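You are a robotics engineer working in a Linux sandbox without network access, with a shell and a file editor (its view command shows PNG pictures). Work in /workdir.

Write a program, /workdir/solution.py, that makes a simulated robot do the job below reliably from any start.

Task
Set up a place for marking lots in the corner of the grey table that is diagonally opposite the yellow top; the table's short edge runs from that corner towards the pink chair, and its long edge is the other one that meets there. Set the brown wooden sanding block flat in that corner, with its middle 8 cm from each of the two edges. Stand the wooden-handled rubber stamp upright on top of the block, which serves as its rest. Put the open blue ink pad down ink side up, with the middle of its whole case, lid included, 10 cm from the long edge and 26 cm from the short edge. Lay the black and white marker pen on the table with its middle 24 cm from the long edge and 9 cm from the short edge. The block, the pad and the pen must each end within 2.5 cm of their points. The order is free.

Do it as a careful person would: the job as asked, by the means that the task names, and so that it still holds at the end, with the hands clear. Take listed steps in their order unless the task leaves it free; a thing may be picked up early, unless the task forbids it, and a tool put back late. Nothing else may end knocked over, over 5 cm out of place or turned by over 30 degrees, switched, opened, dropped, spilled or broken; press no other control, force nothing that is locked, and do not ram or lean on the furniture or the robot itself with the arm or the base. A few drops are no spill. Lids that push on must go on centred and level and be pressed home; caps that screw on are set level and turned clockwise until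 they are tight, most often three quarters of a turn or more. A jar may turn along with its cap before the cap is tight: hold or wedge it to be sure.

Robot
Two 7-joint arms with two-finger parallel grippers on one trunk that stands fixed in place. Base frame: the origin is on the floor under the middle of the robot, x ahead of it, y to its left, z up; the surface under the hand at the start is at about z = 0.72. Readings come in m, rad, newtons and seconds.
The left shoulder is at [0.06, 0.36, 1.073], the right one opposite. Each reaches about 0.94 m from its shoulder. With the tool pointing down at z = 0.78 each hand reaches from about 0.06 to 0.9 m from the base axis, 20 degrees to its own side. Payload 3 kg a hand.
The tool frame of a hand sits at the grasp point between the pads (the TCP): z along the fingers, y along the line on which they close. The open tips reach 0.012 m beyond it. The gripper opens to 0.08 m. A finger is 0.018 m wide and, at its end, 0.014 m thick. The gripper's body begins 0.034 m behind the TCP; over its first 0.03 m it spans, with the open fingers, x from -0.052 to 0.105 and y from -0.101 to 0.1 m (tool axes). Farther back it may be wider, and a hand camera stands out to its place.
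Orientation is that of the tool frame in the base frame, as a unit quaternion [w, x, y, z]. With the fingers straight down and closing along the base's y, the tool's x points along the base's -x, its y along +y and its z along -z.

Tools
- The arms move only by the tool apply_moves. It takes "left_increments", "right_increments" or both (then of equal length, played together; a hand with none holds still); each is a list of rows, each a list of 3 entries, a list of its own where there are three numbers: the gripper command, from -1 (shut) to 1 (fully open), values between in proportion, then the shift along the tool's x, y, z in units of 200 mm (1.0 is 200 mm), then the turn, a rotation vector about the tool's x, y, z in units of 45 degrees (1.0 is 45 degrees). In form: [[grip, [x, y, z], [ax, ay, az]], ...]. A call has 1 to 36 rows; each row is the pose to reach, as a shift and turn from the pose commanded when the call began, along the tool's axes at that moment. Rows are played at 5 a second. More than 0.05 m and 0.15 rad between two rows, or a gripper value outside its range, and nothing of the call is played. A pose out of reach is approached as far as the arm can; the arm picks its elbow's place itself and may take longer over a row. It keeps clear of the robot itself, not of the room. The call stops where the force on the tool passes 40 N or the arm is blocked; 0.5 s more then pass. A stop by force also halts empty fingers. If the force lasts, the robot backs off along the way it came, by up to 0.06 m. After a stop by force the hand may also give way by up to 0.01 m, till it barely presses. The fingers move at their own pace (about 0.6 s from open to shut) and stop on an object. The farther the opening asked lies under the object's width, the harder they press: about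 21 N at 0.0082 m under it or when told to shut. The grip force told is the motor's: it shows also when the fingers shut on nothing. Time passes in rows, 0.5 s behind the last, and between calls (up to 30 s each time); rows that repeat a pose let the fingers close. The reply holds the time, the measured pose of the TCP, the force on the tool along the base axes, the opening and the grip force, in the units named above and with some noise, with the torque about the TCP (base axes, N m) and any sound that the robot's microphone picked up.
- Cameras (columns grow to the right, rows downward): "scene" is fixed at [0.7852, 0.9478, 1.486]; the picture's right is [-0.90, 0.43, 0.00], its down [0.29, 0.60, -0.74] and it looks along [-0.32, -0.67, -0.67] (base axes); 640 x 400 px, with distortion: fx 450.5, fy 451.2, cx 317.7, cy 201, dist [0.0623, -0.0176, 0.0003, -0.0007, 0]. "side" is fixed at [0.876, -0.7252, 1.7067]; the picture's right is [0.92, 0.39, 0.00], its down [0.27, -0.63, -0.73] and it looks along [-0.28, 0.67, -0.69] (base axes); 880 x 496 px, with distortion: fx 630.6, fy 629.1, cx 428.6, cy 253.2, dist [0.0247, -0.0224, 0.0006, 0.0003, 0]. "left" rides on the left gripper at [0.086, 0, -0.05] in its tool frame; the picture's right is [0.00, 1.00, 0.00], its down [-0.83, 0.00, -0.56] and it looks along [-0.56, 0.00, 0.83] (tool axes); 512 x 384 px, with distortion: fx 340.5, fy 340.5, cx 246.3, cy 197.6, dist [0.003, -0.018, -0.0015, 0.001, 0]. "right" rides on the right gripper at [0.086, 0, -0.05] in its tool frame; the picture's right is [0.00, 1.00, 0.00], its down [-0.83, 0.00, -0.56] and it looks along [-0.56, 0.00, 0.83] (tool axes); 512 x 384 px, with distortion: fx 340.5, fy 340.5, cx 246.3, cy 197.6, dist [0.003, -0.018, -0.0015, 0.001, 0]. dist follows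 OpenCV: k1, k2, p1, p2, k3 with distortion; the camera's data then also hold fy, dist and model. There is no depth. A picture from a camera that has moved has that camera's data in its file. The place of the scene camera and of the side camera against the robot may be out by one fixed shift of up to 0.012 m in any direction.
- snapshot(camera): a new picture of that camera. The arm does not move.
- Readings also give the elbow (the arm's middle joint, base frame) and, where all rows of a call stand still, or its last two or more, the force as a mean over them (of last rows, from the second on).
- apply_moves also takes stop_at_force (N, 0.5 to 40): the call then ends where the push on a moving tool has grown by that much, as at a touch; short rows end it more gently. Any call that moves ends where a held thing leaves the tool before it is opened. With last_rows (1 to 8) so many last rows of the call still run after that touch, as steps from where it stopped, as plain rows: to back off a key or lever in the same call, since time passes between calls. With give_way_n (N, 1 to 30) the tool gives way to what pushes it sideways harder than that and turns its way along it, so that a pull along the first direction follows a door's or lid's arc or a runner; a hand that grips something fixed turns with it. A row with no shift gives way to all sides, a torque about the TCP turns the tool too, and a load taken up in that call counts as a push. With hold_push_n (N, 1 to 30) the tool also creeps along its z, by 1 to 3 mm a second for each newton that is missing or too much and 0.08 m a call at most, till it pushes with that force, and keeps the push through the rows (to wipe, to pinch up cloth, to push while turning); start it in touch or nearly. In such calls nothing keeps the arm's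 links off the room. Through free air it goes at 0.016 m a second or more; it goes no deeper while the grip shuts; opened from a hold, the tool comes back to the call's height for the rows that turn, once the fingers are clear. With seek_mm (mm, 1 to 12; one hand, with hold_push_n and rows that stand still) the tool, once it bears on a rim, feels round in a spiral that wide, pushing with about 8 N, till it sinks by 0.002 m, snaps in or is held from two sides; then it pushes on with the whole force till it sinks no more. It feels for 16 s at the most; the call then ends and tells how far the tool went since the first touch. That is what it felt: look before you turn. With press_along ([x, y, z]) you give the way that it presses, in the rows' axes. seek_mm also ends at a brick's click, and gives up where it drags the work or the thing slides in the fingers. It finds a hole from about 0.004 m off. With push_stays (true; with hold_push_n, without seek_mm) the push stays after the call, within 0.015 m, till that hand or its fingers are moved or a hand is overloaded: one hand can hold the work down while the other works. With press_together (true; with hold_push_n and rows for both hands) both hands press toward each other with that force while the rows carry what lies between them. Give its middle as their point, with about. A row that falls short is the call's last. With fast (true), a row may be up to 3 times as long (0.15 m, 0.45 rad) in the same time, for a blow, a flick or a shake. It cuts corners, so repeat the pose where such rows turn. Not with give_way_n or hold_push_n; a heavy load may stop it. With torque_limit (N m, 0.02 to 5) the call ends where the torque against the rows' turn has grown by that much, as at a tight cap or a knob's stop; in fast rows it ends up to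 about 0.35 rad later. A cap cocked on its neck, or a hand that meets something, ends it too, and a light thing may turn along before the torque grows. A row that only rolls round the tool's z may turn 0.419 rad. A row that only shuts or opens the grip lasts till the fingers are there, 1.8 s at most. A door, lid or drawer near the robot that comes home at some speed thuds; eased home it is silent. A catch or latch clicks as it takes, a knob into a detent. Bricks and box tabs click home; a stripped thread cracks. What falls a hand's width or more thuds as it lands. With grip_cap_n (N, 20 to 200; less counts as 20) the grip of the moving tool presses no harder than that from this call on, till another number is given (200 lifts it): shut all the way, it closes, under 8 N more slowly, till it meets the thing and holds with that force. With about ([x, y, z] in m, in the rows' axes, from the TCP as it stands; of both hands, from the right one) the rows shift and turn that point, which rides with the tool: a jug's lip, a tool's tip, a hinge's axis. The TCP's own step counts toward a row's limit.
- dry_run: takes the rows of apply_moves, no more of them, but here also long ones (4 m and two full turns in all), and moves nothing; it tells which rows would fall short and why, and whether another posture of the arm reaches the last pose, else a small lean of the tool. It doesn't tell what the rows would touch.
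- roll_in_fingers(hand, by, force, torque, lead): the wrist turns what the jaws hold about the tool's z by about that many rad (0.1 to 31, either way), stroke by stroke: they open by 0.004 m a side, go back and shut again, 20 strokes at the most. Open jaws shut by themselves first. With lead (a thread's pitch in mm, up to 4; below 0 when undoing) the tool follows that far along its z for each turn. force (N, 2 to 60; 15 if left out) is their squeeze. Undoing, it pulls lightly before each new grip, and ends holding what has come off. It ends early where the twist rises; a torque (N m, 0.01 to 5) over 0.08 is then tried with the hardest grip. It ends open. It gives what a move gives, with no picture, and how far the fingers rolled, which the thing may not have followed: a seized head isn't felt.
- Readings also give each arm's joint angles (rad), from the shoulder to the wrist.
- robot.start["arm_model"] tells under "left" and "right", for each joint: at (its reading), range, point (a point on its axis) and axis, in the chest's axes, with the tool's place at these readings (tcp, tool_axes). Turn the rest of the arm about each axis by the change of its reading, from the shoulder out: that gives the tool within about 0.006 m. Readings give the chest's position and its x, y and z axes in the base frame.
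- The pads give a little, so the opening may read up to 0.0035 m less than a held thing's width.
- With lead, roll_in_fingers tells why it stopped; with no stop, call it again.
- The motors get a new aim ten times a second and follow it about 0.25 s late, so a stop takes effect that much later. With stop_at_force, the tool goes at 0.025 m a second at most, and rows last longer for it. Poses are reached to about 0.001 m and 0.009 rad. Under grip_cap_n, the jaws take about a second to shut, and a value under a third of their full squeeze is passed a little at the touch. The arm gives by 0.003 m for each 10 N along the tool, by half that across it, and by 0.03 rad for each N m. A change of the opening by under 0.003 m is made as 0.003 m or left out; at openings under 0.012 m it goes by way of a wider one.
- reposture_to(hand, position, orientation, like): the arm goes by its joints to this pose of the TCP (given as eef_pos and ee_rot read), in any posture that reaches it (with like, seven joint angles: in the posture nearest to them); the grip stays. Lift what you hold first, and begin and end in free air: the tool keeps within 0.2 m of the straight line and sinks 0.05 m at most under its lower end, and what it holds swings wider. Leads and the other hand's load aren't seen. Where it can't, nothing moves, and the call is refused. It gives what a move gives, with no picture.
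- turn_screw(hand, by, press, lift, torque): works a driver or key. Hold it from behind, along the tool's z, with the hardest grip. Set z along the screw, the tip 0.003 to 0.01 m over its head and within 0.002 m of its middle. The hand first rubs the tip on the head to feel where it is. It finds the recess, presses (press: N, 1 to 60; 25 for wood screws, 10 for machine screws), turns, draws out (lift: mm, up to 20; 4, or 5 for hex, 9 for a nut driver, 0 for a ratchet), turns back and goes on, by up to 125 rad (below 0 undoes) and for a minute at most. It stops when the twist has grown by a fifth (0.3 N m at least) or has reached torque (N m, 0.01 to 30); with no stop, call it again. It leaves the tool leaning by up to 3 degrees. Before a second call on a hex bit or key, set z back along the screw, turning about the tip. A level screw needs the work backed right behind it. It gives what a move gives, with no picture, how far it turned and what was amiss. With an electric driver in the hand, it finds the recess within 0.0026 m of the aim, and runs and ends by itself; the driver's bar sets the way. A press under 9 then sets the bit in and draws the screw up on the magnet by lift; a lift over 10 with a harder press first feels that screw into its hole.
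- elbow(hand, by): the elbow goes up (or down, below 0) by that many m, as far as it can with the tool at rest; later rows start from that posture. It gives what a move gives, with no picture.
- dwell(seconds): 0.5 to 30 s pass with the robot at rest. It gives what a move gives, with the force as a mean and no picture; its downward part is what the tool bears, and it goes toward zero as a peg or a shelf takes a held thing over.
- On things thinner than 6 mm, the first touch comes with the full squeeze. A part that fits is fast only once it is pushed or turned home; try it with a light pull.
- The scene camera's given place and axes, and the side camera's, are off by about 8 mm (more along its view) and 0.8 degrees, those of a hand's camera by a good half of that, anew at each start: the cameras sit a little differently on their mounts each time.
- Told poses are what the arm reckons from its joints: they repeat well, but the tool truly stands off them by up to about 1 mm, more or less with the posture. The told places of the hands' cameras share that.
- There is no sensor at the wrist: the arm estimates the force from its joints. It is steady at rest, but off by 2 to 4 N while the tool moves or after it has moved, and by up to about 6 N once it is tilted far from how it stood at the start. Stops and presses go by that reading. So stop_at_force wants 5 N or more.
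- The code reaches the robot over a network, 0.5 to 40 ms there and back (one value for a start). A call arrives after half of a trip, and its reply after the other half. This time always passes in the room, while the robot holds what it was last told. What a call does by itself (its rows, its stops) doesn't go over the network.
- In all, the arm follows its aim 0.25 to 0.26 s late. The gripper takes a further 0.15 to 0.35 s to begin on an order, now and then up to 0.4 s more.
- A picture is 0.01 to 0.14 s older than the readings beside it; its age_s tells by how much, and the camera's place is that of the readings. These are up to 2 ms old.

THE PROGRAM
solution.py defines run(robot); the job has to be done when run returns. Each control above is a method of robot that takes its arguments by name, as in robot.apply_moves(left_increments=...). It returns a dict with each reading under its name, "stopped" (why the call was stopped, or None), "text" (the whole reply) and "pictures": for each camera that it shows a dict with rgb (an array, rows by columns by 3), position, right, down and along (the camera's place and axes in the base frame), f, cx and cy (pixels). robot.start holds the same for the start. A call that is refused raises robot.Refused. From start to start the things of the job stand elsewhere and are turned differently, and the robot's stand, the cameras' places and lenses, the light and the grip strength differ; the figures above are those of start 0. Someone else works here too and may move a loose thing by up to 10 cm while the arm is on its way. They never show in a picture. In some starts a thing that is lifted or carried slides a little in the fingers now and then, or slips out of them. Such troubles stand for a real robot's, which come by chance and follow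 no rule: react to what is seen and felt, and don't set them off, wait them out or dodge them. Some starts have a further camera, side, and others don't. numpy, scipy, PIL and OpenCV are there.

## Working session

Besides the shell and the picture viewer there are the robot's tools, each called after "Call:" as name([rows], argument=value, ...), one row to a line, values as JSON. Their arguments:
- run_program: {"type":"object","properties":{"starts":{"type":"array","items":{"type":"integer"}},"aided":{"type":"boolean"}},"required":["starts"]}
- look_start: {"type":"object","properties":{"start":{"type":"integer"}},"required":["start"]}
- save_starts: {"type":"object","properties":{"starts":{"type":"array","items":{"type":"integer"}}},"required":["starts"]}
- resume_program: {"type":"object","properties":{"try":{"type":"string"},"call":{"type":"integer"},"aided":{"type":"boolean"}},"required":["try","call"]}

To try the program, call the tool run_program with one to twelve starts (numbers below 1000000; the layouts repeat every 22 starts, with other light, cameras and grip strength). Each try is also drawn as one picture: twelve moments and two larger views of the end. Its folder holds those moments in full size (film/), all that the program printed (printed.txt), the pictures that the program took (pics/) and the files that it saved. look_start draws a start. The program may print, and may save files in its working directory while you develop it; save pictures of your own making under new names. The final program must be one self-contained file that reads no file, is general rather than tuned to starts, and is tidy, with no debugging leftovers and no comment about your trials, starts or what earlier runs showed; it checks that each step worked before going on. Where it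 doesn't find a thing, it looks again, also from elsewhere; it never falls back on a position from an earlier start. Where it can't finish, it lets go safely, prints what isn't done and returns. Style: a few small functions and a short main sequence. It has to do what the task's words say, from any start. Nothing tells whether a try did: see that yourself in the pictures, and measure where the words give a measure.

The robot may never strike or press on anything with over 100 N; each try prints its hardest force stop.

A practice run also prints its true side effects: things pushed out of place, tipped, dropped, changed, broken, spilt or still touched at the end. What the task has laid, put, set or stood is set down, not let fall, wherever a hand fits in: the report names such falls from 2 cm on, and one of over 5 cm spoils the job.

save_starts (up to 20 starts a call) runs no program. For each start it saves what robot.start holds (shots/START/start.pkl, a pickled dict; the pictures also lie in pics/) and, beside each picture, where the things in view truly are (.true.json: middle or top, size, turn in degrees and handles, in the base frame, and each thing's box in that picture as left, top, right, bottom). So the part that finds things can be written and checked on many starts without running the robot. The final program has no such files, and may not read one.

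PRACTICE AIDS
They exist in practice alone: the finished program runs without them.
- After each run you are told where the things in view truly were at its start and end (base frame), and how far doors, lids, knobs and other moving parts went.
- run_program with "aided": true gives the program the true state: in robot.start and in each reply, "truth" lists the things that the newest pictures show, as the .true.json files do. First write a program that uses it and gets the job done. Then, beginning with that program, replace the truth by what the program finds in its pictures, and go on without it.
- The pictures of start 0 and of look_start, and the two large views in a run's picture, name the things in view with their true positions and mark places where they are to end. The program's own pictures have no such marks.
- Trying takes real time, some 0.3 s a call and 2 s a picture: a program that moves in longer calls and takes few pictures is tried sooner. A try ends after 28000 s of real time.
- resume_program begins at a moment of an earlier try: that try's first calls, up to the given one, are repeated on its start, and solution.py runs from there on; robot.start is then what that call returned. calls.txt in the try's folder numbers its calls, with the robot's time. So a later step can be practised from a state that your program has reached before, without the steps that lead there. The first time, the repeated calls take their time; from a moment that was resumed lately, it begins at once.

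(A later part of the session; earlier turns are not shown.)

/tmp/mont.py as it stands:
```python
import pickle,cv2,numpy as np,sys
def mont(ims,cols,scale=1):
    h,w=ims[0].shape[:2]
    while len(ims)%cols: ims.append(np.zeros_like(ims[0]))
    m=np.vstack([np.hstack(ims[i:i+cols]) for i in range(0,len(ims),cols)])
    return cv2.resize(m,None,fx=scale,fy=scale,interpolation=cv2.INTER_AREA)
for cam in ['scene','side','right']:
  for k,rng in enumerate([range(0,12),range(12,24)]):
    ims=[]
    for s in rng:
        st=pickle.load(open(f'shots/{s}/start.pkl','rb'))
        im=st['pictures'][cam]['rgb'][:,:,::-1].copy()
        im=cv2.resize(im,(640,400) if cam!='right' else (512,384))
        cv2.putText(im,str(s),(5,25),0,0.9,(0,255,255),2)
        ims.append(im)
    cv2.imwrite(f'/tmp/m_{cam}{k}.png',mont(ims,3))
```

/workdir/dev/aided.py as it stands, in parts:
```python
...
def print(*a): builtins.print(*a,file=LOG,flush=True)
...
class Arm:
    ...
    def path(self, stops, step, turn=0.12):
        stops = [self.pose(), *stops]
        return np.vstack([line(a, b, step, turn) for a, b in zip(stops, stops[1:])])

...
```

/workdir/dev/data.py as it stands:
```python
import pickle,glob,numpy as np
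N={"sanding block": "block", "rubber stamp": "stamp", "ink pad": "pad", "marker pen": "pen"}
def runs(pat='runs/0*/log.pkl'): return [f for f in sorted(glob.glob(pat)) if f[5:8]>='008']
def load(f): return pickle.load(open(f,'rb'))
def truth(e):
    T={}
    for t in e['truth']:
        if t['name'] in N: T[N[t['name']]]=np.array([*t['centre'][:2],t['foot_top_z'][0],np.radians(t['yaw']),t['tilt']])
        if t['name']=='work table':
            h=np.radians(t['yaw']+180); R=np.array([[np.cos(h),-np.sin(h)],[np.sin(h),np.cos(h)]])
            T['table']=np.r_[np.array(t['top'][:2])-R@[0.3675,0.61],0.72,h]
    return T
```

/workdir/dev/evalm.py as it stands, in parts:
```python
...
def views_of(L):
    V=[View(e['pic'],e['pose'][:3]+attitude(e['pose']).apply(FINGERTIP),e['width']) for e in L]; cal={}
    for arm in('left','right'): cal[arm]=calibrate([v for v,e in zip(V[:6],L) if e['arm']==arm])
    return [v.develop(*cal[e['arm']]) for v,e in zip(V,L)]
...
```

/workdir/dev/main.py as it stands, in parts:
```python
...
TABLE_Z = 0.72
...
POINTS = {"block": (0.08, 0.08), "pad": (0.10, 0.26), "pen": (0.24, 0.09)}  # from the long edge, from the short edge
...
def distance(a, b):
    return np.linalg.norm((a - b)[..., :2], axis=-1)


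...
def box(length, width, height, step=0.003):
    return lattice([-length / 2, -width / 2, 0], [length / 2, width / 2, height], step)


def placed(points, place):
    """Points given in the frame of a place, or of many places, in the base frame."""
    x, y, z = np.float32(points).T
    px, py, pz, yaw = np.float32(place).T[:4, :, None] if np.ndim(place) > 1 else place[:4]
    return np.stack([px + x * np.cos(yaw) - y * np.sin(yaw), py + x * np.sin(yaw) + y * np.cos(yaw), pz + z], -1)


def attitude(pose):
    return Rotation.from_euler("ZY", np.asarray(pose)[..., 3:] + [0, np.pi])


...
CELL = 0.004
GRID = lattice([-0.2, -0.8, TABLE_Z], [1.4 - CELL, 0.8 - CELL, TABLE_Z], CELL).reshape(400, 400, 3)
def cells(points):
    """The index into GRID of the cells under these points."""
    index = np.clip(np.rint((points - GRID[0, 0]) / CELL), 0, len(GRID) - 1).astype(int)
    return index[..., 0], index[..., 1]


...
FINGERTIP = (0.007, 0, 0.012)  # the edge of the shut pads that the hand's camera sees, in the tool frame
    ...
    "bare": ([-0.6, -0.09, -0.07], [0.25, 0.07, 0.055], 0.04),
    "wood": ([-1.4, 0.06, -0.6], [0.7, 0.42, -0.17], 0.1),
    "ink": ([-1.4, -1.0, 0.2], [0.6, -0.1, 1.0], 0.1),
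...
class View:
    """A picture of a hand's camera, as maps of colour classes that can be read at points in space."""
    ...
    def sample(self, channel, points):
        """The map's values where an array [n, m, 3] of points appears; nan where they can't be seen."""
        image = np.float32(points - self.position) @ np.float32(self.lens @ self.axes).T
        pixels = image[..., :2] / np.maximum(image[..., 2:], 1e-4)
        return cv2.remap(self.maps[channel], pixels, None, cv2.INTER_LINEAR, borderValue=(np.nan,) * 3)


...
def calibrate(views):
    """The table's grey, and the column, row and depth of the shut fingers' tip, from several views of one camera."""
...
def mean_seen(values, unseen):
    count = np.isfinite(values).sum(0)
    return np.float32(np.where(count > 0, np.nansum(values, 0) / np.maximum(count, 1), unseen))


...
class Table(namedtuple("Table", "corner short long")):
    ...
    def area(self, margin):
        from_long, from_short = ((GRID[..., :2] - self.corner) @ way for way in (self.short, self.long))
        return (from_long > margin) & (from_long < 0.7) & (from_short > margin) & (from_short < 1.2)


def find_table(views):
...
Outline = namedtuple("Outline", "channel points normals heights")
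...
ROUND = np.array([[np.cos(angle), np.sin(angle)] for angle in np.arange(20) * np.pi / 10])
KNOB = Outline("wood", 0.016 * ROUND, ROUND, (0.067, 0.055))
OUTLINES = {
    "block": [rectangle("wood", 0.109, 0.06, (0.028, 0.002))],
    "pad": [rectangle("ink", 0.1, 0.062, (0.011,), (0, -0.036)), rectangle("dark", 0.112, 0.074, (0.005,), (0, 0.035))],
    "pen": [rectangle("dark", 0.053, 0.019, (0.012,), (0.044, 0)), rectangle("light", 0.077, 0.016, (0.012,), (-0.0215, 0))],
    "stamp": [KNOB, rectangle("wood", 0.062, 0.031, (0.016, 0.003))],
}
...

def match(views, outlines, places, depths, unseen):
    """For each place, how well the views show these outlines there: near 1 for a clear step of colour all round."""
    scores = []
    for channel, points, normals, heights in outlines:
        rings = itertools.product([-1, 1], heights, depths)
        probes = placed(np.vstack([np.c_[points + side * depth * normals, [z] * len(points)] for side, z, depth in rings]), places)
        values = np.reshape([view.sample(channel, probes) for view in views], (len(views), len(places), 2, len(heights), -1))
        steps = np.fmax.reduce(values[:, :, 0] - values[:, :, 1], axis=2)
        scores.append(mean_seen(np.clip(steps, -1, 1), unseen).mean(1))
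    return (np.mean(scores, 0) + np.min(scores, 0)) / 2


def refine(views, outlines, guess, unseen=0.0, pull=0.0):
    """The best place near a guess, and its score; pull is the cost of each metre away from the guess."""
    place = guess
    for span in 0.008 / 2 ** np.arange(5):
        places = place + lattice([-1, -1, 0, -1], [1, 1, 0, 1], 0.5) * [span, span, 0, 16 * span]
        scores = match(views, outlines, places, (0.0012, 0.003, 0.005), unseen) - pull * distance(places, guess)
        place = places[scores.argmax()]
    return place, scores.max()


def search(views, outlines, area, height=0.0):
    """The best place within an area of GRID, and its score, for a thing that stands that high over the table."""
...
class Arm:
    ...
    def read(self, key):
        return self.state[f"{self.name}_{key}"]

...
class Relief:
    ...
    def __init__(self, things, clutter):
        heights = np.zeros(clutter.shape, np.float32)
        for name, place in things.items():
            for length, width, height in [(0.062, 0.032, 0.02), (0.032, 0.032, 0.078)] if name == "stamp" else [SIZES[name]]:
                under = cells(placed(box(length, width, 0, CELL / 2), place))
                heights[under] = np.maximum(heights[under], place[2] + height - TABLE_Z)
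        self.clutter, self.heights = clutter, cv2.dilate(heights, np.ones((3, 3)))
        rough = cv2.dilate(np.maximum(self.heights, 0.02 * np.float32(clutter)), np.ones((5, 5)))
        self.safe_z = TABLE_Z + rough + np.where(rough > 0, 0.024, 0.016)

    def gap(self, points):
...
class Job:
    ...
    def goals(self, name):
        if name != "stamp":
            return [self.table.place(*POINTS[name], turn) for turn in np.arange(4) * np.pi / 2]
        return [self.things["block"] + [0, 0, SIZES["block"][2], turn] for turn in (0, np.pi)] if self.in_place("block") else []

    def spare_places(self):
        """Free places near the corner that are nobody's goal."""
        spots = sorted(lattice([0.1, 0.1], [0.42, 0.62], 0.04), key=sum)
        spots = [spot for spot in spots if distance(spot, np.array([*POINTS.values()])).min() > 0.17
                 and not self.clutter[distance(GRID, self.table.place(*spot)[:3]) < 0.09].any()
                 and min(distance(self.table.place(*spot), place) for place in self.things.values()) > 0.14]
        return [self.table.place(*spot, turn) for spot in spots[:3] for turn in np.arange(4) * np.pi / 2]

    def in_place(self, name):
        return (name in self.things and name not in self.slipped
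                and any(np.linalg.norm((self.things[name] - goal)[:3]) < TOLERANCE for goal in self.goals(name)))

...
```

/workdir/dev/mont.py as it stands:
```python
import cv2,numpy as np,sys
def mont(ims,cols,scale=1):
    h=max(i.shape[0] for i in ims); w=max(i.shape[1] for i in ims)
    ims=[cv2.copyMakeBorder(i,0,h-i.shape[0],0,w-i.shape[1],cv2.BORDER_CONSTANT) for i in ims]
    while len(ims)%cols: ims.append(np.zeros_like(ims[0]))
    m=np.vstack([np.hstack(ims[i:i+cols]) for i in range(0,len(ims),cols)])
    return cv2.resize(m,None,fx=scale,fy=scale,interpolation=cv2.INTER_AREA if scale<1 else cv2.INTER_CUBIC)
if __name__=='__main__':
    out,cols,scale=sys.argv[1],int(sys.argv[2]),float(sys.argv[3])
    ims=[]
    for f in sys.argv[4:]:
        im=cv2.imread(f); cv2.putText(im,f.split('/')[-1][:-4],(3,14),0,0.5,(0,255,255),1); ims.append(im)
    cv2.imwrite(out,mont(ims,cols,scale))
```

View /workdir/tmp/a.png

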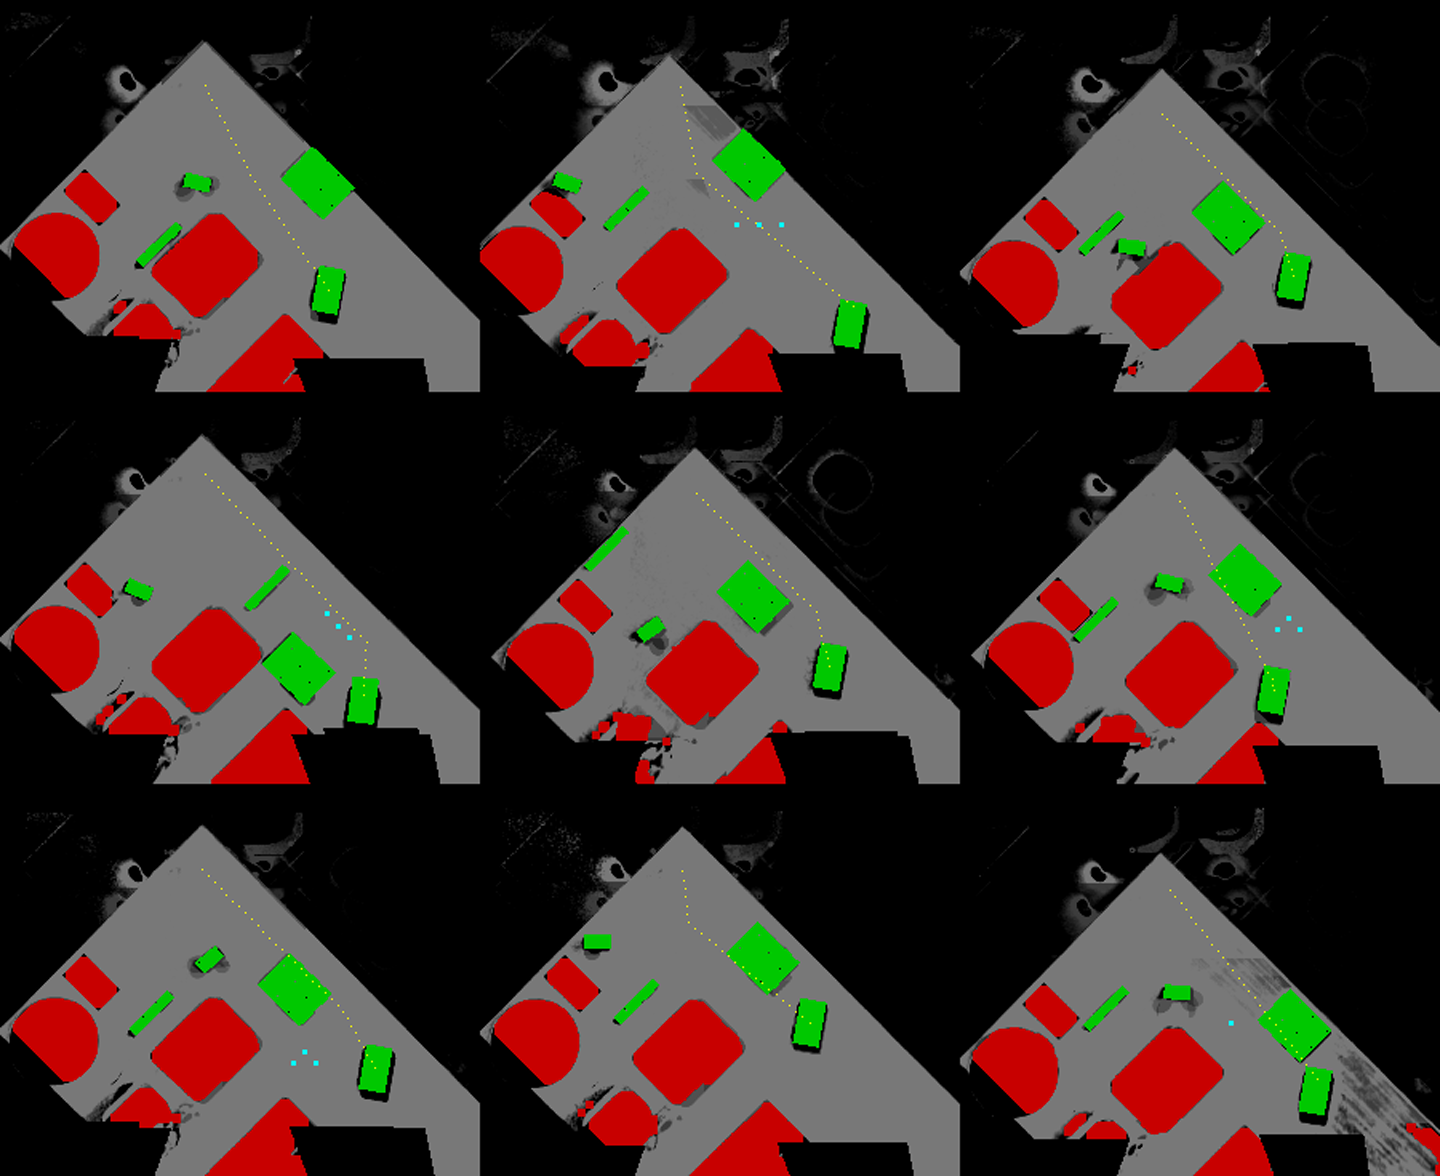

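```bash
cd /workdir; python - <<'E'
s=open('dev/main.py').read()
a=s.index('    def spare_places('); b=s.index('    def in_place(')
s=s[:a]+'''    def spare_places(self):
        """A place near the corner with much room round it, away from the things and their goals."""
        free = self.table.area(0) & (self.clutter == 0)
        for place in [*self.things.values(), *(self.table.place(*point) for point in POINTS.values())]:
            free &= distance(GRID, place[:3]) > 0.07
        room = cv2.distanceTransform(np.uint8(free), cv2.DIST_L2, 3) * CELL
        spot = GRID.reshape(-1, 3)[np.argmax(np.minimum(room, 0.1) - 0.1 * distance(GRID[..., :2], self.table.corner))]
        return [np.r_[spot, turn] for turn in np.arange(4) * np.pi / 2]

'''+s[b:]
open('dev/main.py','w').write(s)
E
python dev/evalm.py | cut -c1-100 | head -3; cat dev/main.py dev/tail.py > solution.py
```

```text
008_start18 [0.8, 4.9, 7.8, 2.5] block left [0.    0.    0.019] -0.21 29 0.024 4 1.2 0.1
008_start5 [2.3, 0.9, 5.1, 4.5] block left [0.045 0.    0.019] -0.35 35 0.009 4 1.3 0.1
008_start9 [1.0, 1.3, 8.4, 3.3] block left [0.    0.    0.017] 0.0 27 0.024 4 1.5 0.1
```

Call:
run_program(starts=[13,14], aided=true)

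```text
start 13: the program ran to its end; ended at 375 s after 227 calls; force stops 0; side effects: none; picture: runs/015_start13/film.png
truly, at the start (base frame, m): sanding block middle [0.902, 0.291, 0.735], turned 170.0 degrees; work table top [0.896, 0.08, 0.72], turned 135.0 degrees; ink pad middle [0.566, 0.065, 0.728], turned 135.0 degrees; marker pen middle [0.658, -0.161, 0.729], turned 135.0 degrees; rubber stamp middle [0.59, -0.214, 0.759], turned -72.0 degrees; lot card middle [0.601, -0.368, 0.72], turned -135.0 degrees; kitchen scale tare button middle [0.664, -0.056, 0.739], slid to -0.0 (shut 0.0, open 0.002); red cord lock plunger middle [0.701, -0.404, 0.73], slid to -0.0 (shut 0.0, open 0.003); cord lock middle [0.708, -0.401, 0.73], turned -157.0 degrees; cord lock middle [0.682, -0.428, 0.73], turned -119.0 degrees; white cord lock plunger middle [0.679, -0.434, 0.73], slid to -0.0 (shut 0.0, open 0.003); kitchen scale middle [0.764, -0.078, 0.729], turned -135.0 degrees; red cord lock plunger middle [0.737, -0.396, 0.73], slid to -0.0 (shut 0.0, open 0.003); cord lock middle [0.744, -0.396, 0.73], turned 176.0 degrees; white cord lock plunger middle [0.723, -0.423, 0.73], slid to -0.0 (shut 0.0, open 0.003); cord lock middle [0.73, -0.422, 0.73], turned -176.0 degrees
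truly, at the end (base frame, m): sanding block middle [0.32, -0.09, 0.735], turned 134.0 degrees; work table top [0.896, 0.08, 0.72], turned 135.0 degrees; ink pad middle [0.463, 0.022, 0.728], turned 135.0 degrees; marker pen middle [0.438, -0.194, 0.729], turned 134.0 degrees; rubber stamp middle [0.322, -0.091, 0.789], turned -45.0 degrees; cord lock middle [0.702, -0.494, 0.73], turned -36.0 degrees; green cord lock plunger middle [0.683, -0.471, 0.73], slid to -0.0 (shut 0.0, open 0.003); white cord lock plunger middle [0.708, -0.498, 0.73], slid to -0.0 (shut 0.0, open 0.003); cord lock middle [0.68, -0.464, 0.73], turned -65.0 degrees; cord lock middle [0.738, -0.503, 0.73], turned -2.0 degrees; cord lock middle [0.717, -0.472, 0.73], turned -25.0 degrees; white cord lock plunger middle [0.679, -0.434, 0.73], slid to -0.0 (shut 0.0, open 0.003); white cord lock plunger middle [0.724, -0.475, 0.73], slid to -0.0 (shut 0.0, open 0.003); green cord lock plunger middle [0.707, -0.449, 0.73], slid to -0.0 (shut 0.0, open 0.003); cord lock middle [0.682, -0.428, 0.73], turned -119.0 degrees; cord lock middle [0.706, -0.442, 0.73], turned -83.0 degrees
truly, parts that move: kitchen scale tare button slides from 0 (shut) to 2 (open) mm: -0 at the start, -0 to -0 on the way, -0 at the end; red cord lock plunger slides from 0 (shut) to 3 (open) mm: -0 at the start, -0 to -0 on the way, -0 at the end; white cord lock plunger slides from 0 (shut) to 3 (open) mm: -0 at the start, -0 to -0 on the way, -0 at the end; green cord lock plunger slides from 0 (shut) to 3 (open) mm: -0 at the start, -0 to -0 on the way, -0 at the end
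Done: all four things are in their places.

start 14: the program ran to its end; ended at 309 s after 191 calls; force stops 0; side effects: none; picture: runs/015_start14/film.png
truly, at the start (base frame, m): sanding block middle [0.905, 0.366, 0.735], turned 170.0 degrees; work table top [0.967, 0.08, 0.72], turned 135.0 degrees; ink pad middle [0.622, 0.09, 0.728], turned 135.0 degrees; marker pen middle [0.68, -0.186, 0.729], turned 135.0 degrees; rubber stamp middle [0.609, -0.059, 0.759], turned -127.0 degrees; lot card middle [0.672, -0.368, 0.72], turned -135.0 degrees; kitchen scale tare button middle [0.735, -0.056, 0.739], slid to -0.0 (shut 0.0, open 0.002); red cord lock plunger middle [0.772, -0.404, 0.73], slid to -0.0 (shut 0.0, open 0.003); cord lock middle [0.753, -0.428, 0.73], turned -119.0 degrees; white cord lock plunger middle [0.75, -0.434, 0.73], slid to -0.0 (shut 0.0, open 0.003); cord lock middle [0.778, -0.401, 0.73], turned -157.0 degrees; red cord lock plunger middle [0.808, -0.396, 0.73], slid to -0.0 (shut 0.0, open 0.003); cord lock middle [0.751, -0.464, 0.73], turned -65.0 degrees; cord lock middle [0.776, -0.442, 0.73], turned -83.0 degrees; white cord lock plunger middle [0.794, -0.423, 0.73], slid to -0.0 (shut 0.0, open 0.003); cord lock middle [0.815, -0.396, 0.73], turned 176.0 degrees
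truly, at the end (base frame, m): sanding block middle [0.393, -0.092, 0.735], turned 135.0 degrees; work table top [0.967, 0.08, 0.72], turned 135.0 degrees; ink pad middle [0.532, 0.021, 0.728], turned 135.0 degrees; marker pen middle [0.515, -0.195, 0.729], turned 135.0 degrees; rubber stamp middle [0.394, -0.09, 0.789], turned -43.0 degrees; green cord lock plunger middle [0.754, -0.471, 0.73], slid to -0.0 (shut 0.0, open 0.003); cord lock middle [0.751, -0.464, 0.73], turned -65.0 degrees; cord lock middle [0.773, -0.494, 0.73], turned -36.0 degrees; white cord lock plunger middle [0.75, -0.434, 0.73], slid to -0.0 (shut 0.0, open 0.003); cord lock middle [0.753, -0.428, 0.73], turned -119.0 degrees; cord lock middle [0.788, -0.472, 0.73], turned -25.0 degrees; green cord lock plunger middle [0.777, -0.449, 0.73], slid to -0.0 (shut 0.0, open 0.003); cord lock middle [0.809, -0.503, 0.73], turned -2.0 degrees; cord lock middle [0.776, -0.442, 0.73], turned -83.0 degrees; lot card middle [0.672, -0.368, 0.72], turned -135.0 degrees; green cord lock plunger middle [0.8, -0.456, 0.73], slid to -0.0 (shut 0.0, open 0.003)
truly, parts that move: kitchen scale tare button slides from 0 (shut) to 2 (open) mm: -0 at the start, -0 to -0 on the way, -0 at the end; red cord lock plunger slides from 0 (shut) to 3 (open) mm: -0 at the start, -0 to -0 on the way, -0 at the end; white cord lock plunger slides from 0 (shut) to 3 (open) mm: -0 at the start, -0 to -0 on the way, -0 at the end; green cord lock plunger slides from 0 (shut) to 3 (open) mm: -0 at the start, -0 to -0 on the way, -0 at the end
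Not done: the stamp was not found.
```

```bash
cd /workdir; cat runs/015_start13/log.txt; echo; cat runs/015_start14/log.txt | tail -32
cat > dev/shots.py <<'E'
import pickle,sys,cv2,numpy as np
sys.path.insert(0,'dev')
from mont import mont
def load(d):
    L=pickle.load(open(d+'/shots.pkl','rb'))
    for e in L: e['pic']['rgb']=cv2.imdecode(e['pic']['rgb'],1)
    return L
if __name__=='__main__':
    cols,scale,sel=int(sys.argv[1]),float(sys.argv[2]),sys.argv[3]; ims=[]
    for d in sys.argv[4:]:
        L=load(d)
        for i in ([i for i,e in enumerate(L) if e['tag']==sel] if sel.isalpha() else eval(sel)):
            e=L[i]; im=e['pic']['rgb'][:,:,::-1].copy(); cv2.putText(im,f"{d[5:]} {i} {e['tag']} {e['arm']}",(3,20),0,0.7,(0,255,255),2); ims.append(im)
    cv2.imwrite('tmp/a.png',mont(ims,cols,scale))
E
python dev/shots.py 3 0.9 side runs/015_start13 runs/015_start14
```

```text
survey 4.2 #0
  S block 0.89 [0.901 0.289 0.72  6.093] err 2.5 n=6
  S pad 0.50 [0.568 0.063 0.72  2.343] err 2.8 n=6
  S pen 0.91 [ 0.654 -0.165  0.72   2.369] err 5.6 n=6
  S stamp 0.61 [ 0.59  -0.215  0.72   1.844] err 1.3 n=6
  table [ 0.205 -0.088] [np.float64(2.4), np.float64(1.7), np.float64(1.6)] [array([2.55942e+02, 3.06649e+02, 9.40000e-02]), array([2.53545e+02, 3.31779e+02, 8.70000e-02])]
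  undone ['block', 'pad', 'pen', 'stamp'] {}
take block left [0.    0.    0.019] tilt -20.0 [ 0.9   0.29  0.97 -0.19 -0.34] 33.3
  T block 0.64 shift 2.9 [0.903 0.291 0.72  6.101] err 0.6 #6
  T block 0.87 shift 1.8 [0.901 0.291 0.72  6.101] err 1.2 #7
  T block 0.90 shift 1.3 [0.902 0.291 0.72  6.101] err 0.2 #8
  shut 0.0619 OK 47.1
  carry to [ 0.318 -0.089  0.739 -0.794 -0.349] n 35 lift 0.040
  shut 0.0619 OK 57.9
  lower left 0.0060 [-2.  2.  3.]
survey 69.4 #9
  S block 0.65 [ 0.317 -0.091  0.72   5.483] err 3.3 n=6
  S pad 0.50 [0.567 0.063 0.72  2.351] err 2.0 n=6
  S pen 0.89 [ 0.653 -0.164  0.72   2.369] err 5.6 n=6
  S stamp 0.62 [ 0.59  -0.216  0.72   4.997] err 1.6 n=6
  undone ['pad', 'pen', 'stamp'] {'block': 2}
take pad left [ 0.    -0.035  0.017] tilt 0.0 [ 0.59  0.09  0.97 -0.79 -0.  ] 96.7
  T pad 0.79 shift 2.3 [0.567 0.065 0.72  2.343] err 0.7 #15
  T pad 0.85 shift 1.0 [0.566 0.065 0.72  2.343] err 0.6 #16
  T pad 0.71 shift 0.5 [0.566 0.066 0.72  2.347] err 1.0 #17
  shut 0.0753 OK 110.3
  carry to [ 0.486  0.047  0.737 -0.794  0.   ] n 7 lift 0.016
  shut 0.0753 OK 114.4
  lower left 0.0062 [-1.  1.  1.]
survey 123.8 #18
  S block 0.67 [ 0.318 -0.091  0.72   2.347] err 2.2 n=6
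  S pad 0.54 [0.463 0.019 0.72  2.361] err 2.9 n=6
  S pen 0.90 [ 0.653 -0.165  0.72   2.363] err 6.1 n=6
  S stamp 0.58 [ 0.59  -0.216  0.72   1.861] err 1.6 n=6
  undone ['pen', 'stamp'] {'block': 2, 'pad': 5}
take stamp left [-0.    -0.     0.046] tilt 0.0 [ 0.59 -0.22  0.97 -0.23 -0.  ] 148.8
  T stamp 0.62 shift 3.4 [ 0.593 -0.215  0.72   1.889] err 2.8 #24
  T stamp 0.74 shift 4.6 [ 0.588 -0.214  0.72   1.865] err 1.8 #25
  T stamp 0.77 shift 0.2 [ 0.588 -0.214  0.72   1.865] err 1.5 #26
  shut 0.0263 OK 162.1
  carry to [ 0.318 -0.091  0.796  0.253  0.   ] n 15 lift 0.054
  shut 0.0263 OK 168.0
  lower left 0.0060 [ 1.  2. -0.]
survey 178.2 #27
  S block 0.68 [ 0.317 -0.09   0.72   5.481] err 3.0 n=6
  S pad 0.57 [0.463 0.02  0.72  2.351] err 2.1 n=6
  S pen 0.90 [ 0.654 -0.165  0.72   2.363] err 5.9 n=6
  S stamp 0.24 [ 1.24  -0.053  0.72   5.709] err 918.8 up n=6
  S knob 0.53 [ 0.32  -0.092  0.75   0.558] err 1.8 up n=2
  S block 0.63 [ 0.316 -0.091  0.72   2.305] err 3.6 n=14
  S pad 0.55 [0.463 0.02  0.72  2.357] err 1.7 n=14
  S pen 0.83 [ 0.654 -0.164  0.72   2.369] err 5.3 n=14
  S stamp 0.24 [ 1.24  -0.053  0.72   2.567] err 918.8 up n=14
  S knob 0.58 [ 0.32  -0.092  0.75   0.437] err 2.5 up n=2
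  undone ['pen'] {'block': 3, 'pad': 3, 'stamp': 3}
take pen right [0.005 0.    0.014] tilt 0.0 [ 0.65 -0.16  0.97 -0.78  0.  ] 268.0
  T pen 0.91 shift 3.3 [ 0.657 -0.163  0.72   2.361] err 2.1 #45
  T pen 0.95 shift 1.5 [ 0.657 -0.164  0.72   2.361] err 3.3 #46
  T pen 0.88 shift 0.0 [ 0.657 -0.164  0.72   2.361] err 3.3 #47
  shut 0.016 OK 281.2
  carry to [ 0.434 -0.193  0.734 -0.794  0.   ] n 12 lift 0.026
  shut 0.016 OK 286.3
  lower left 0.0058 [0. 1. 3.]
survey 297.2 #48
  S block 0.67 [ 0.317 -0.09   0.72   5.469] err 3.0 n=6
  S pad 0.56 [0.463 0.02  0.72  2.359] err 2.3 n=6
  S pen 0.92 [ 0.434 -0.197  0.72   2.347] err 4.7 n=6
  S stamp 0.23 [ 1.237 -0.051  0.72   5.732] err 916.1 up n=6
  S knob 0.54 [ 0.32  -0.091  0.75   2.217] err 2.0 up n=2
  S block 0.63 [ 0.316 -0.091  0.72   2.305] err 3.8 n=14
  S pad 0.55 [0.463 0.02  0.72  2.347] err 1.8 n=14
  S pen 0.86 [ 0.434 -0.195  0.72   2.325] err 3.9 n=14
  S stamp 0.20 [1.281 0.342 0.72  0.351] err 1052.2 up n=14
  S knob 0.56 [ 0.32  -0.091  0.75   3.744] err 2.3 up n=2
  undone [] {'block': 2, 'pad': 4, 'pen': 3, 'stamp': 4}

  T pen 0.95 shift 3.6 [ 0.678 -0.189  0.72   2.355] err 3.6 #25
  T pen 0.93 shift 1.3 [ 0.677 -0.188  0.72   2.363] err 3.0 #26
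  shut 0.016 OK 160.6
  carry to [ 0.509 -0.193  0.734 -0.781  0.   ] n 11 lift 0.054
  shut 0.016 OK 166.2
  lower left 0.0067 [-1.  0. -1.]
survey 176.0 #27
  S block 0.70 [ 0.393 -0.092  0.72   2.367] err 0.3 n=6
  S pad 0.51 [0.536 0.016 0.72  2.381] err 6.5 n=6
  S pen 0.90 [ 0.519 -0.199  0.72   2.383] err 5.6 n=6
  S stamp 0.62 [ 0.611 -0.065  0.72   4.07 ] err 6.0 n=6
  undone ['stamp'] {'block': 1, 'pad': 8, 'pen': 7}
take stamp right [0.    0.    0.046] tilt 0.0 [ 0.61 -0.06  0.97 -0.64  0.  ] 202.1
  T stamp 0.67 shift 1.3 [ 0.611 -0.064  0.72   4.09 ] err 5.0 #33
  T stamp 0.72 shift 6.0 [ 0.607 -0.06   0.72   4.086] err 2.3 #34
  T stamp 0.79 shift 0.5 [ 0.607 -0.059  0.72   4.054] err 2.2 #35
  shut 0.0265 OK 214.4
  carry to [ 0.393 -0.092  0.796  0.797  0.   ] n 15 lift 0.054
  shut 0.0265 OK 220.5
  lower left 0.0060 [-0.  0.  2.]
survey 229.1 #36
  S block 0.67 [ 0.393 -0.091  0.72   2.365] err 1.0 n=6
  S pad 0.49 [0.536 0.015 0.72  2.375] err 6.8 n=6
  S pen 0.91 [ 0.519 -0.199  0.72   2.379] err 5.6 n=6
  S stamp 0.24 [ 0.37  -0.072  0.72   3.42 ] err 30.4 up n=6
  S knob 0.48 [ 0.393 -0.09   0.75   2.411] err 0.8 up n=2
  S block 0.59 [ 0.393 -0.091  0.72   5.509] err 1.0 n=14
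  S pad 0.46 [0.53  0.022 0.72  2.345] err 1.9 n=14
  S pen 0.78 [ 0.517 -0.197  0.72   2.387] err 2.5 n=14
  S stamp 0.22 [ 0.378 -0.066  0.72   5.822] err 29.3 up n=14
  S knob 0.49 [ 0.393 -0.09   0.75   3.958] err 1.3 up n=2
  undone ['stamp'] {'block': 1, 'pad': 3, 'pen': 4}
```

View /workdir/tmp/a.png

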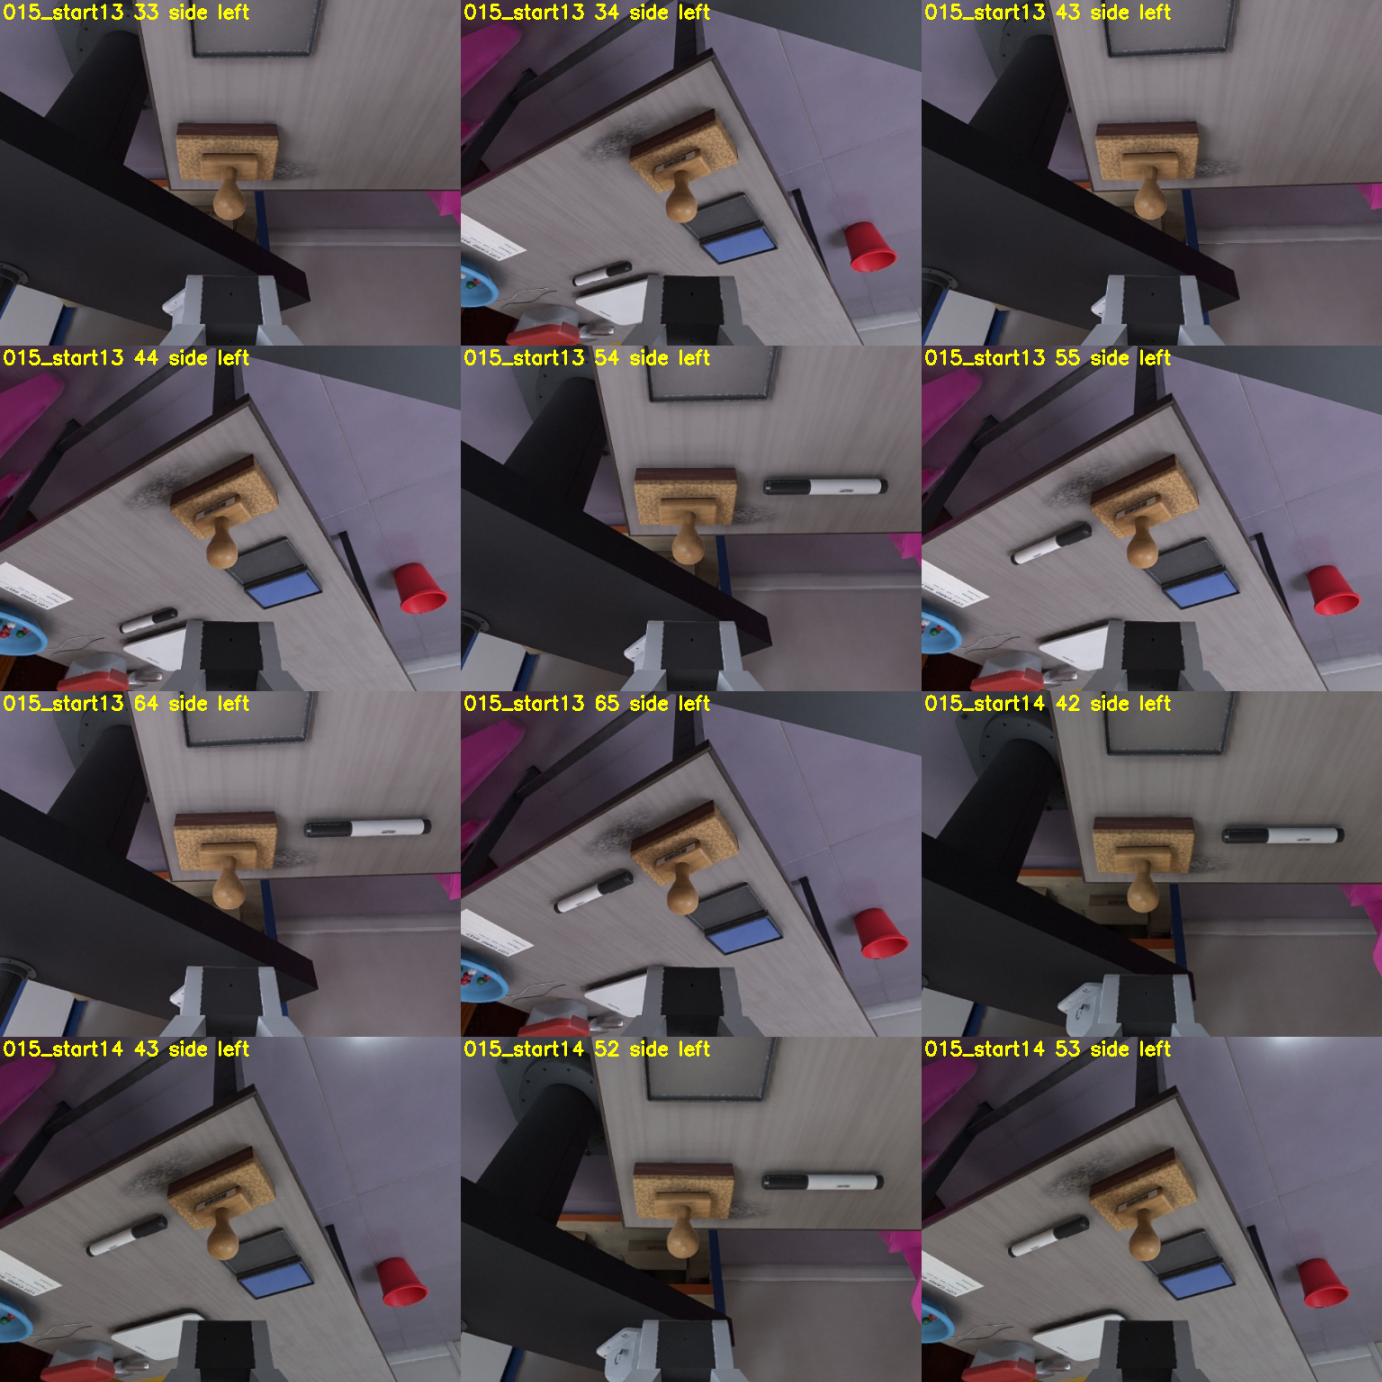

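```bash
cd /workdir; python - <<'E'
s=open('dev/main.py').read()
a=s.index('def match('); b=s.index('def refine(')
s=s[:a]+'''def match(views, outlines, places, depths, unseen):
    """For each place, how well the views show these outlines there: near 1 for a clear step of colour all round."""
    scores = []
    for outline in outlines:
        channel, points, normals, heights = outline
        rings = np.vstack([np.c_[points + side * depth * normals, [z] * len(points)]
                           for side, z, depth in itertools.product([-1, 1], heights, depths)])
        if outline is KNOB:  # a ball's outline faces the camera
            probes = [places[:, None, :3] + [0, 0, heights[0]] + rings[:, :2] @ view.axes[:2] for view in views]
        else:
            probes = [placed(rings, places)] * len(views)
        values = np.array([view.sample(channel, part) for view, part in zip(views, probes)])
        values = values.reshape(len(views), len(places), 2, len(heights), -1)
        steps = np.fmax.reduce(values[:, :, 0] - values[:, :, 1], axis=2)
        scores.append(mean_seen(np.clip(steps, -1, 1), unseen).mean(1))
    return (np.mean(scores, 0) + np.min(scores, 0)) / 2


'''+s[b:]
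s=s.replace('KNOB = Outline("wood", 0.016 * ROUND, ROUND, (0.067, 0.055))','KNOB = Outline("wood", 0.016 * ROUND, ROUND, (0.062,))')
s=s.replace('''        self.safe_z = TABLE_Z + rough + np.where(rough > 0, 0.024, 0.016)
''','''        # Room for a load that sags over low things, yet no more height than a thing may fall from.
        self.safe_z = TABLE_Z + np.interp(rough, [0, 0.016, 0.034, 0.2], [0.016, 0.04, 0.048, 0.214])
''')
open('dev/main.py','w').write(s)
E
cat > dev/evalk.py <<'E'
from evalm import *
import shots,collections
R=collections.defaultdict(list)
def one(L):
    V=views_of(L); T={}
    for e in L[:6]: T.update(truth(e))
    tb=find_table(V[:6]); area=tb.area(-.01); area[cells(placed(box(.13,.082,0),T['block'][:4]))]=False
    p,s=search(V[:6],OUTLINES['stamp'],area); _,s2=search(V[:6],OUTLINES['stamp'],area&(distance(GRID,T['stamp'][:3])>.05))
    R['survey'].append((s,1000*distance(p[:3],T['stamp'][:3]),s2))
    for i,(v,e) in enumerate(zip(V,L)):
        T=truth(e)
        if 'stamp' not in T or T['stamp'][4]>3: continue
        t=T['stamp'][:4]
        if e['tag']=='side' and L[i-1]['tag']=='side':
            p,s=search(V[i-1:i+1],[KNOB],distance(GRID,T['block'][:3])<0.05,0.03); _,s2=search(V[i-1:i+1],[KNOB],(distance(GRID,T['block'][:3])<0.06)&(distance(GRID,t[:3])>0.035),0.03)
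            R['side'].append((s,1000*distance(p,t),s2) if t[2]>0.74 else (np.nan,np.nan,s))
        elif e['width']>0.05 and t[2]<0.73 and distance(t[:2],e['pose'][:2])<0.04 and e['pose'][2]>0.8:
            p,s=refine([v],OUTLINES['stamp'],t+[.005,-.004,0,.05],.4,3); R['close%.2f'%round(e['pose'][2],2)].append((s,1000*distance(p,t),refine([v],OUTLINES['stamp'],t+[.03,.02,0,0],.4,3)[1]))
for f in runs(): one([e for i,e in enumerate(load(f)) if i<6 or 'stamp' in e['tag']])
for f in sorted(glob.glob('runs/*/shots.pkl')):
    L=shots.load(f[:-10])
    if L[0]['truth']: one([e for i,e in enumerate(L) if i<6 or e['tag']!='survey'])
for k,r in sorted(R.items()):
    r=np.array(r); print(k,len(r),'score',np.nanpercentile(r[:,0],[0,50]).round(2),'err',np.nanpercentile(r[:,1],[50,100]).round(1),'false',np.percentile(r[:,2],[50,100]).round(2))
E
python dev/evalk.py
```

```text
close0.82 22 score [0.66 0.73] err [1.6 4. ] false [0.09 0.21]
close0.84 2 score [0.71 0.72] err [1.5 1.8] false [0.03 0.04]
close0.85 20 score [0.67 0.7 ] err [1.6 3.4] false [0.05 0.17]
close0.87 1 score [0.65 0.65] err [1.9 1.9] false [0.03 0.03]
close0.90 1 score [0.61 0.61] err [1.3 1.3] false [0.01 0.01]
close0.96 20 score [0.55 0.58] err [1.3 3.8] false [0.03 0.12]
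close0.97 2 score [0.57 0.57] err [1.6 2.6] false [0.06 0.11]
side 9 score [0.47 0.57] err [3.5 4.9] false [0.2  0.21]
survey 20 score [0.48 0.55] err [2.3 5.2] false [0.18 0.29]
```

```bash
cd /workdir; cat > dev/showk.py <<'E'
from evalm import *
import shots
ims=[]
for d in sys.argv[1:]:
    L=shots.load(d); L=[e for i,e in enumerate(L) if i<6 or e['tag']=='side'][:8]; V=views_of(L)
    for v,e in list(zip(V,L))[6:]:
        t=truth(e)['stamp']; c=t[:3]+[0,0,.062]
        g=np.mgrid[-.04:.04:300j,-.04:.04:300j]; P=c+g[1][...,None]*v.axes[0]+g[0][...,None]*v.axes[1]
        v.maps['rgb']=np.float32(e['pic']['rgb'][:,:,::-1])
        for im in (np.uint8(np.nan_to_num(v.sample('rgb',P))),np.uint8(np.nan_to_num(v.sample('wood',P))*255)[...,None].repeat(3,2)):
            im=im.copy(); cv2.circle(im,(150,150),60,(0,0,255),1); ims.append(im)
cv2.imwrite('tmp/a.png',mont(ims,4))
E
python dev/showk.py runs/015_start13 runs/015_start14
```

```text
(no output)
```

View /workdir/tmp/a.png

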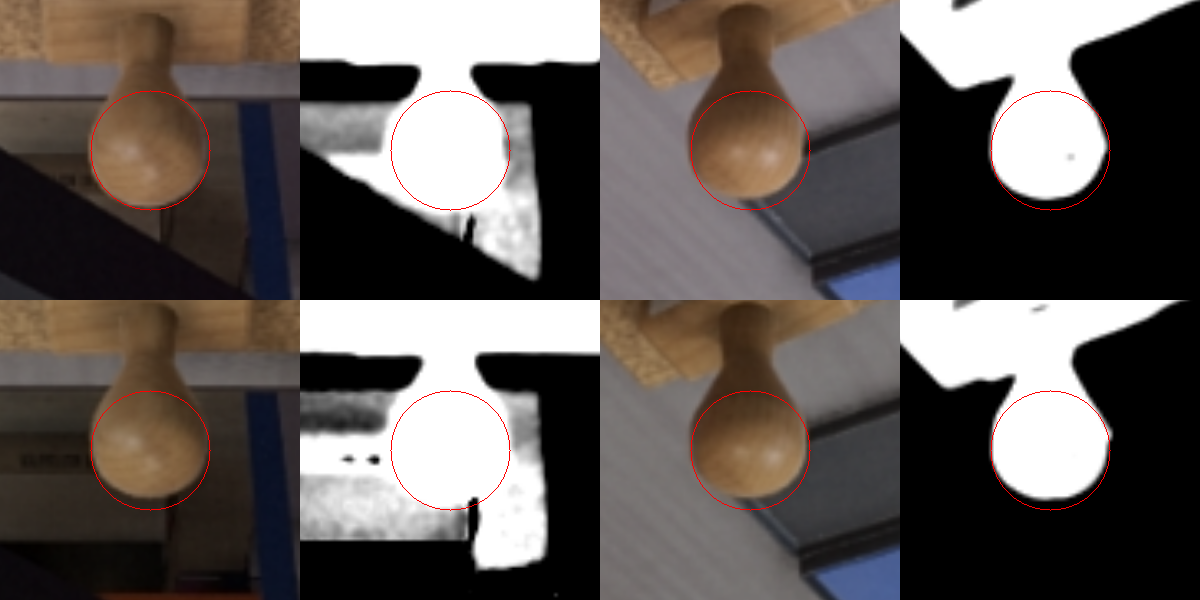

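```bash
cd /workdir; cat > dev/evalb.py <<'E'
from evalm import *
import shots,collections
R=collections.defaultdict(list); rng=np.random.default_rng(0)
for f in runs():
    L0=load(f)
    for ph,L in (('first',L0[:6]),('last',L0[-6:])):
        V=views_of(L); T={}
        for e in L: T.update(truth(e))
        tb=find_table(V); area=tb.area(-.01)
        for n in sys.argv[1:]:
            if n not in T or T[n][4]>3: continue
            p,s=search(V,OUTLINES[n],area); _,s2=search(V,OUTLINES[n],area&(distance(GRID,T[n][:3])>.1)); R[n,ph].append((s,1000*distance(p[:3],T[n][:3]),s2))
    L=[e for i,e in enumerate(L0) if i<6 or e['tag'].split()[0] in('above','hover','near')]; V=views_of(L)
    for v,e in zip(V[6:],L[6:]):
        k,n=e['tag'].split(); T=truth(e)
        if n not in sys.argv or n not in T or T[n][4]>3 or T[n][2]>0.725 or np.linalg.norm(T[n][:2]-e['pose'][:2])>0.06: continue
        t=T[n][:4]; p,s=refine([v],OUTLINES[n],t+np.r_[rng.uniform(-.004,.004,2),0,.03],.4,3); a=rng.uniform(0,7)
        R[n,k].append((s,1000*distance(p,t),refine([v],OUTLINES[n],t+[.05*np.cos(a),.05*np.sin(a),0,0],.4,3)[1]))
for k,r in sorted(R.items()):
    r=np.array(r); print(k,len(r),'score',np.nanpercentile(r[:,0],[0,10,50]).round(2),'err',np.nanpercentile(r[:,1],[50,90,100]).round(1),'false',np.percentile(r[:,2],[50,100]).round(2))
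E
sed -i 's/"wood": (\[-1.4, 0.06/"wood": ([-0.85, 0.06/' dev/main.py
(python dev/evalk.py > tmp/k.txt & python dev/evalb.py block pad > tmp/b.txt; wait); cat tmp/k.txt tmp/b.txt
```

```text
close0.82 22 score [0.53 0.73] err [1.9 4.7] false [0.1  0.21]
close0.84 2 score [0.72 0.73] err [1.6 1.8] false [0.03 0.04]
close0.85 20 score [0.6  0.71] err [1.8 3.8] false [0.06 0.18]
close0.87 1 score [0.52 0.52] err [3.2 3.2] false [0.09 0.09]
close0.90 1 score [0.7 0.7] err [1.3 1.3] false [0.03 0.03]
close0.96 20 score [0.55 0.62] err [1.3 3.8] false [0.03 0.12]
close0.97 2 score [0.57 0.57] err [1.6 2.6] false [0.06 0.11]
side 9 score [0.6  0.64] err [2.7 3.5] false [0.21 0.22]
survey 20 score [0.48 0.55] err [2.5 5.2] false [0.19 0.36]
('block', 'above') 25 score [0.63 0.74 0.94] err [2.1 2.7 3.4] false [0.12 0.49]
('block', 'first') 18 score [0.66 0.72 0.84] err [ 3.6  5.7 17.1] false [0.29 0.32]
('block', 'hover') 23 score [0.78 0.83 0.97] err [0.9 1.9 4.5] false [0.13 0.49]
('block', 'last') 18 score [0.51 0.68 0.71] err [ 3.3  5.5 25.8] false [0.25 0.32]
('block', 'near') 21 score [0.6  0.76 0.79] err [1.3 7.2 8. ] false [0.22 0.52]
('pad', 'above') 21 score [0.67 0.7  0.78] err [1.9 3.9 4.4] false [0.15 0.42]
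('pad', 'first') 18 score [0.41 0.44 0.5 ] err [3.2 5.6 6.1] false [0.26 0.31]
('pad', 'hover') 21 score [0.66 0.74 0.82] err [0.7 2.7 3.9] false [0.09 0.34]
('pad', 'last') 18 score [0.42 0.44 0.52] err [2.8 4.4 6.3] false [0.24 0.32]
('pad', 'near') 20 score [0.57 0.65 0.67] err [1.3 2.7 8.7] false [0.27 0.49]
```

```bash
cd /workdir; cat > dev/inkstat.py <<'E'
from evalm import *
import collections
R=collections.defaultdict(list)
for f in runs():
    L=[e for i,e in enumerate(load(f)) if i<6 or e['tag'] in('above pad','hover pad','near pad')]
    V=[View(e['pic'],e['pose'][:3]+attitude(e['pose']).apply(FINGERTIP),e['width']) for e in L]; cal={a:calibrate([v for v,e in zip(V[:6],L) if e['arm']==a]) for a in('left','right')}
    T={}
    for e in L[:6]: T.update(truth(e))
    for v,e in zip(V,L):
        T.update(truth(e))
        for k,P in (('ink '+e['tag'][:4],placed(box(.07,.04,0,.005)+[0,-.036,.011],T['pad'][:4])),('dish',placed(box(.1,.1,0,.01)+[.57,.11,.005],T['table']))):
            c=v.sample('logs',P[None])[0]-cal[e['arm']][0]
            if np.isfinite(c).all() and (k!='dish' or e['tag']=='survey'):
                c=np.median(c,0); R[k].append((c.mean(),c[0]-c[1],c[2]-c[1]))
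for k,r in R.items(): print(k,len(r),np.percentile(r,[0,10,50,90,100],axis=0).T.round(2).tolist())
E
python dev/inkstat.py
```

```text
ink surv 57 [[-0.74, -0.44, -0.34, -0.17, 0.45], [-0.51, -0.5, -0.47, -0.1, -0.07], [0.03, 0.09, 0.54, 0.57, 0.61]]
dish 36 [[-0.42, -0.38, -0.29, -0.25, -0.21], [-0.41, -0.41, -0.38, -0.36, -0.34], [0.07, 0.11, 0.16, 0.21, 0.23]]
ink abov 19 [[-0.54, -0.45, -0.37, -0.29, -0.28], [-0.53, -0.52, -0.5, -0.5, -0.5], [0.55, 0.55, 0.57, 0.59, 0.62]]
ink hove 21 [[-0.51, -0.49, -0.39, -0.3, -0.27], [-0.48, -0.47, -0.46, -0.45, -0.28], [0.45, 0.53, 0.56, 0.58, 0.6]]
ink near 20 [[-0.49, -0.44, -0.36, -0.28, -0.19], [-0.4, -0.38, -0.34, -0.31, -0.15], [0.27, 0.46, 0.49, 0.51, 0.52]]
```

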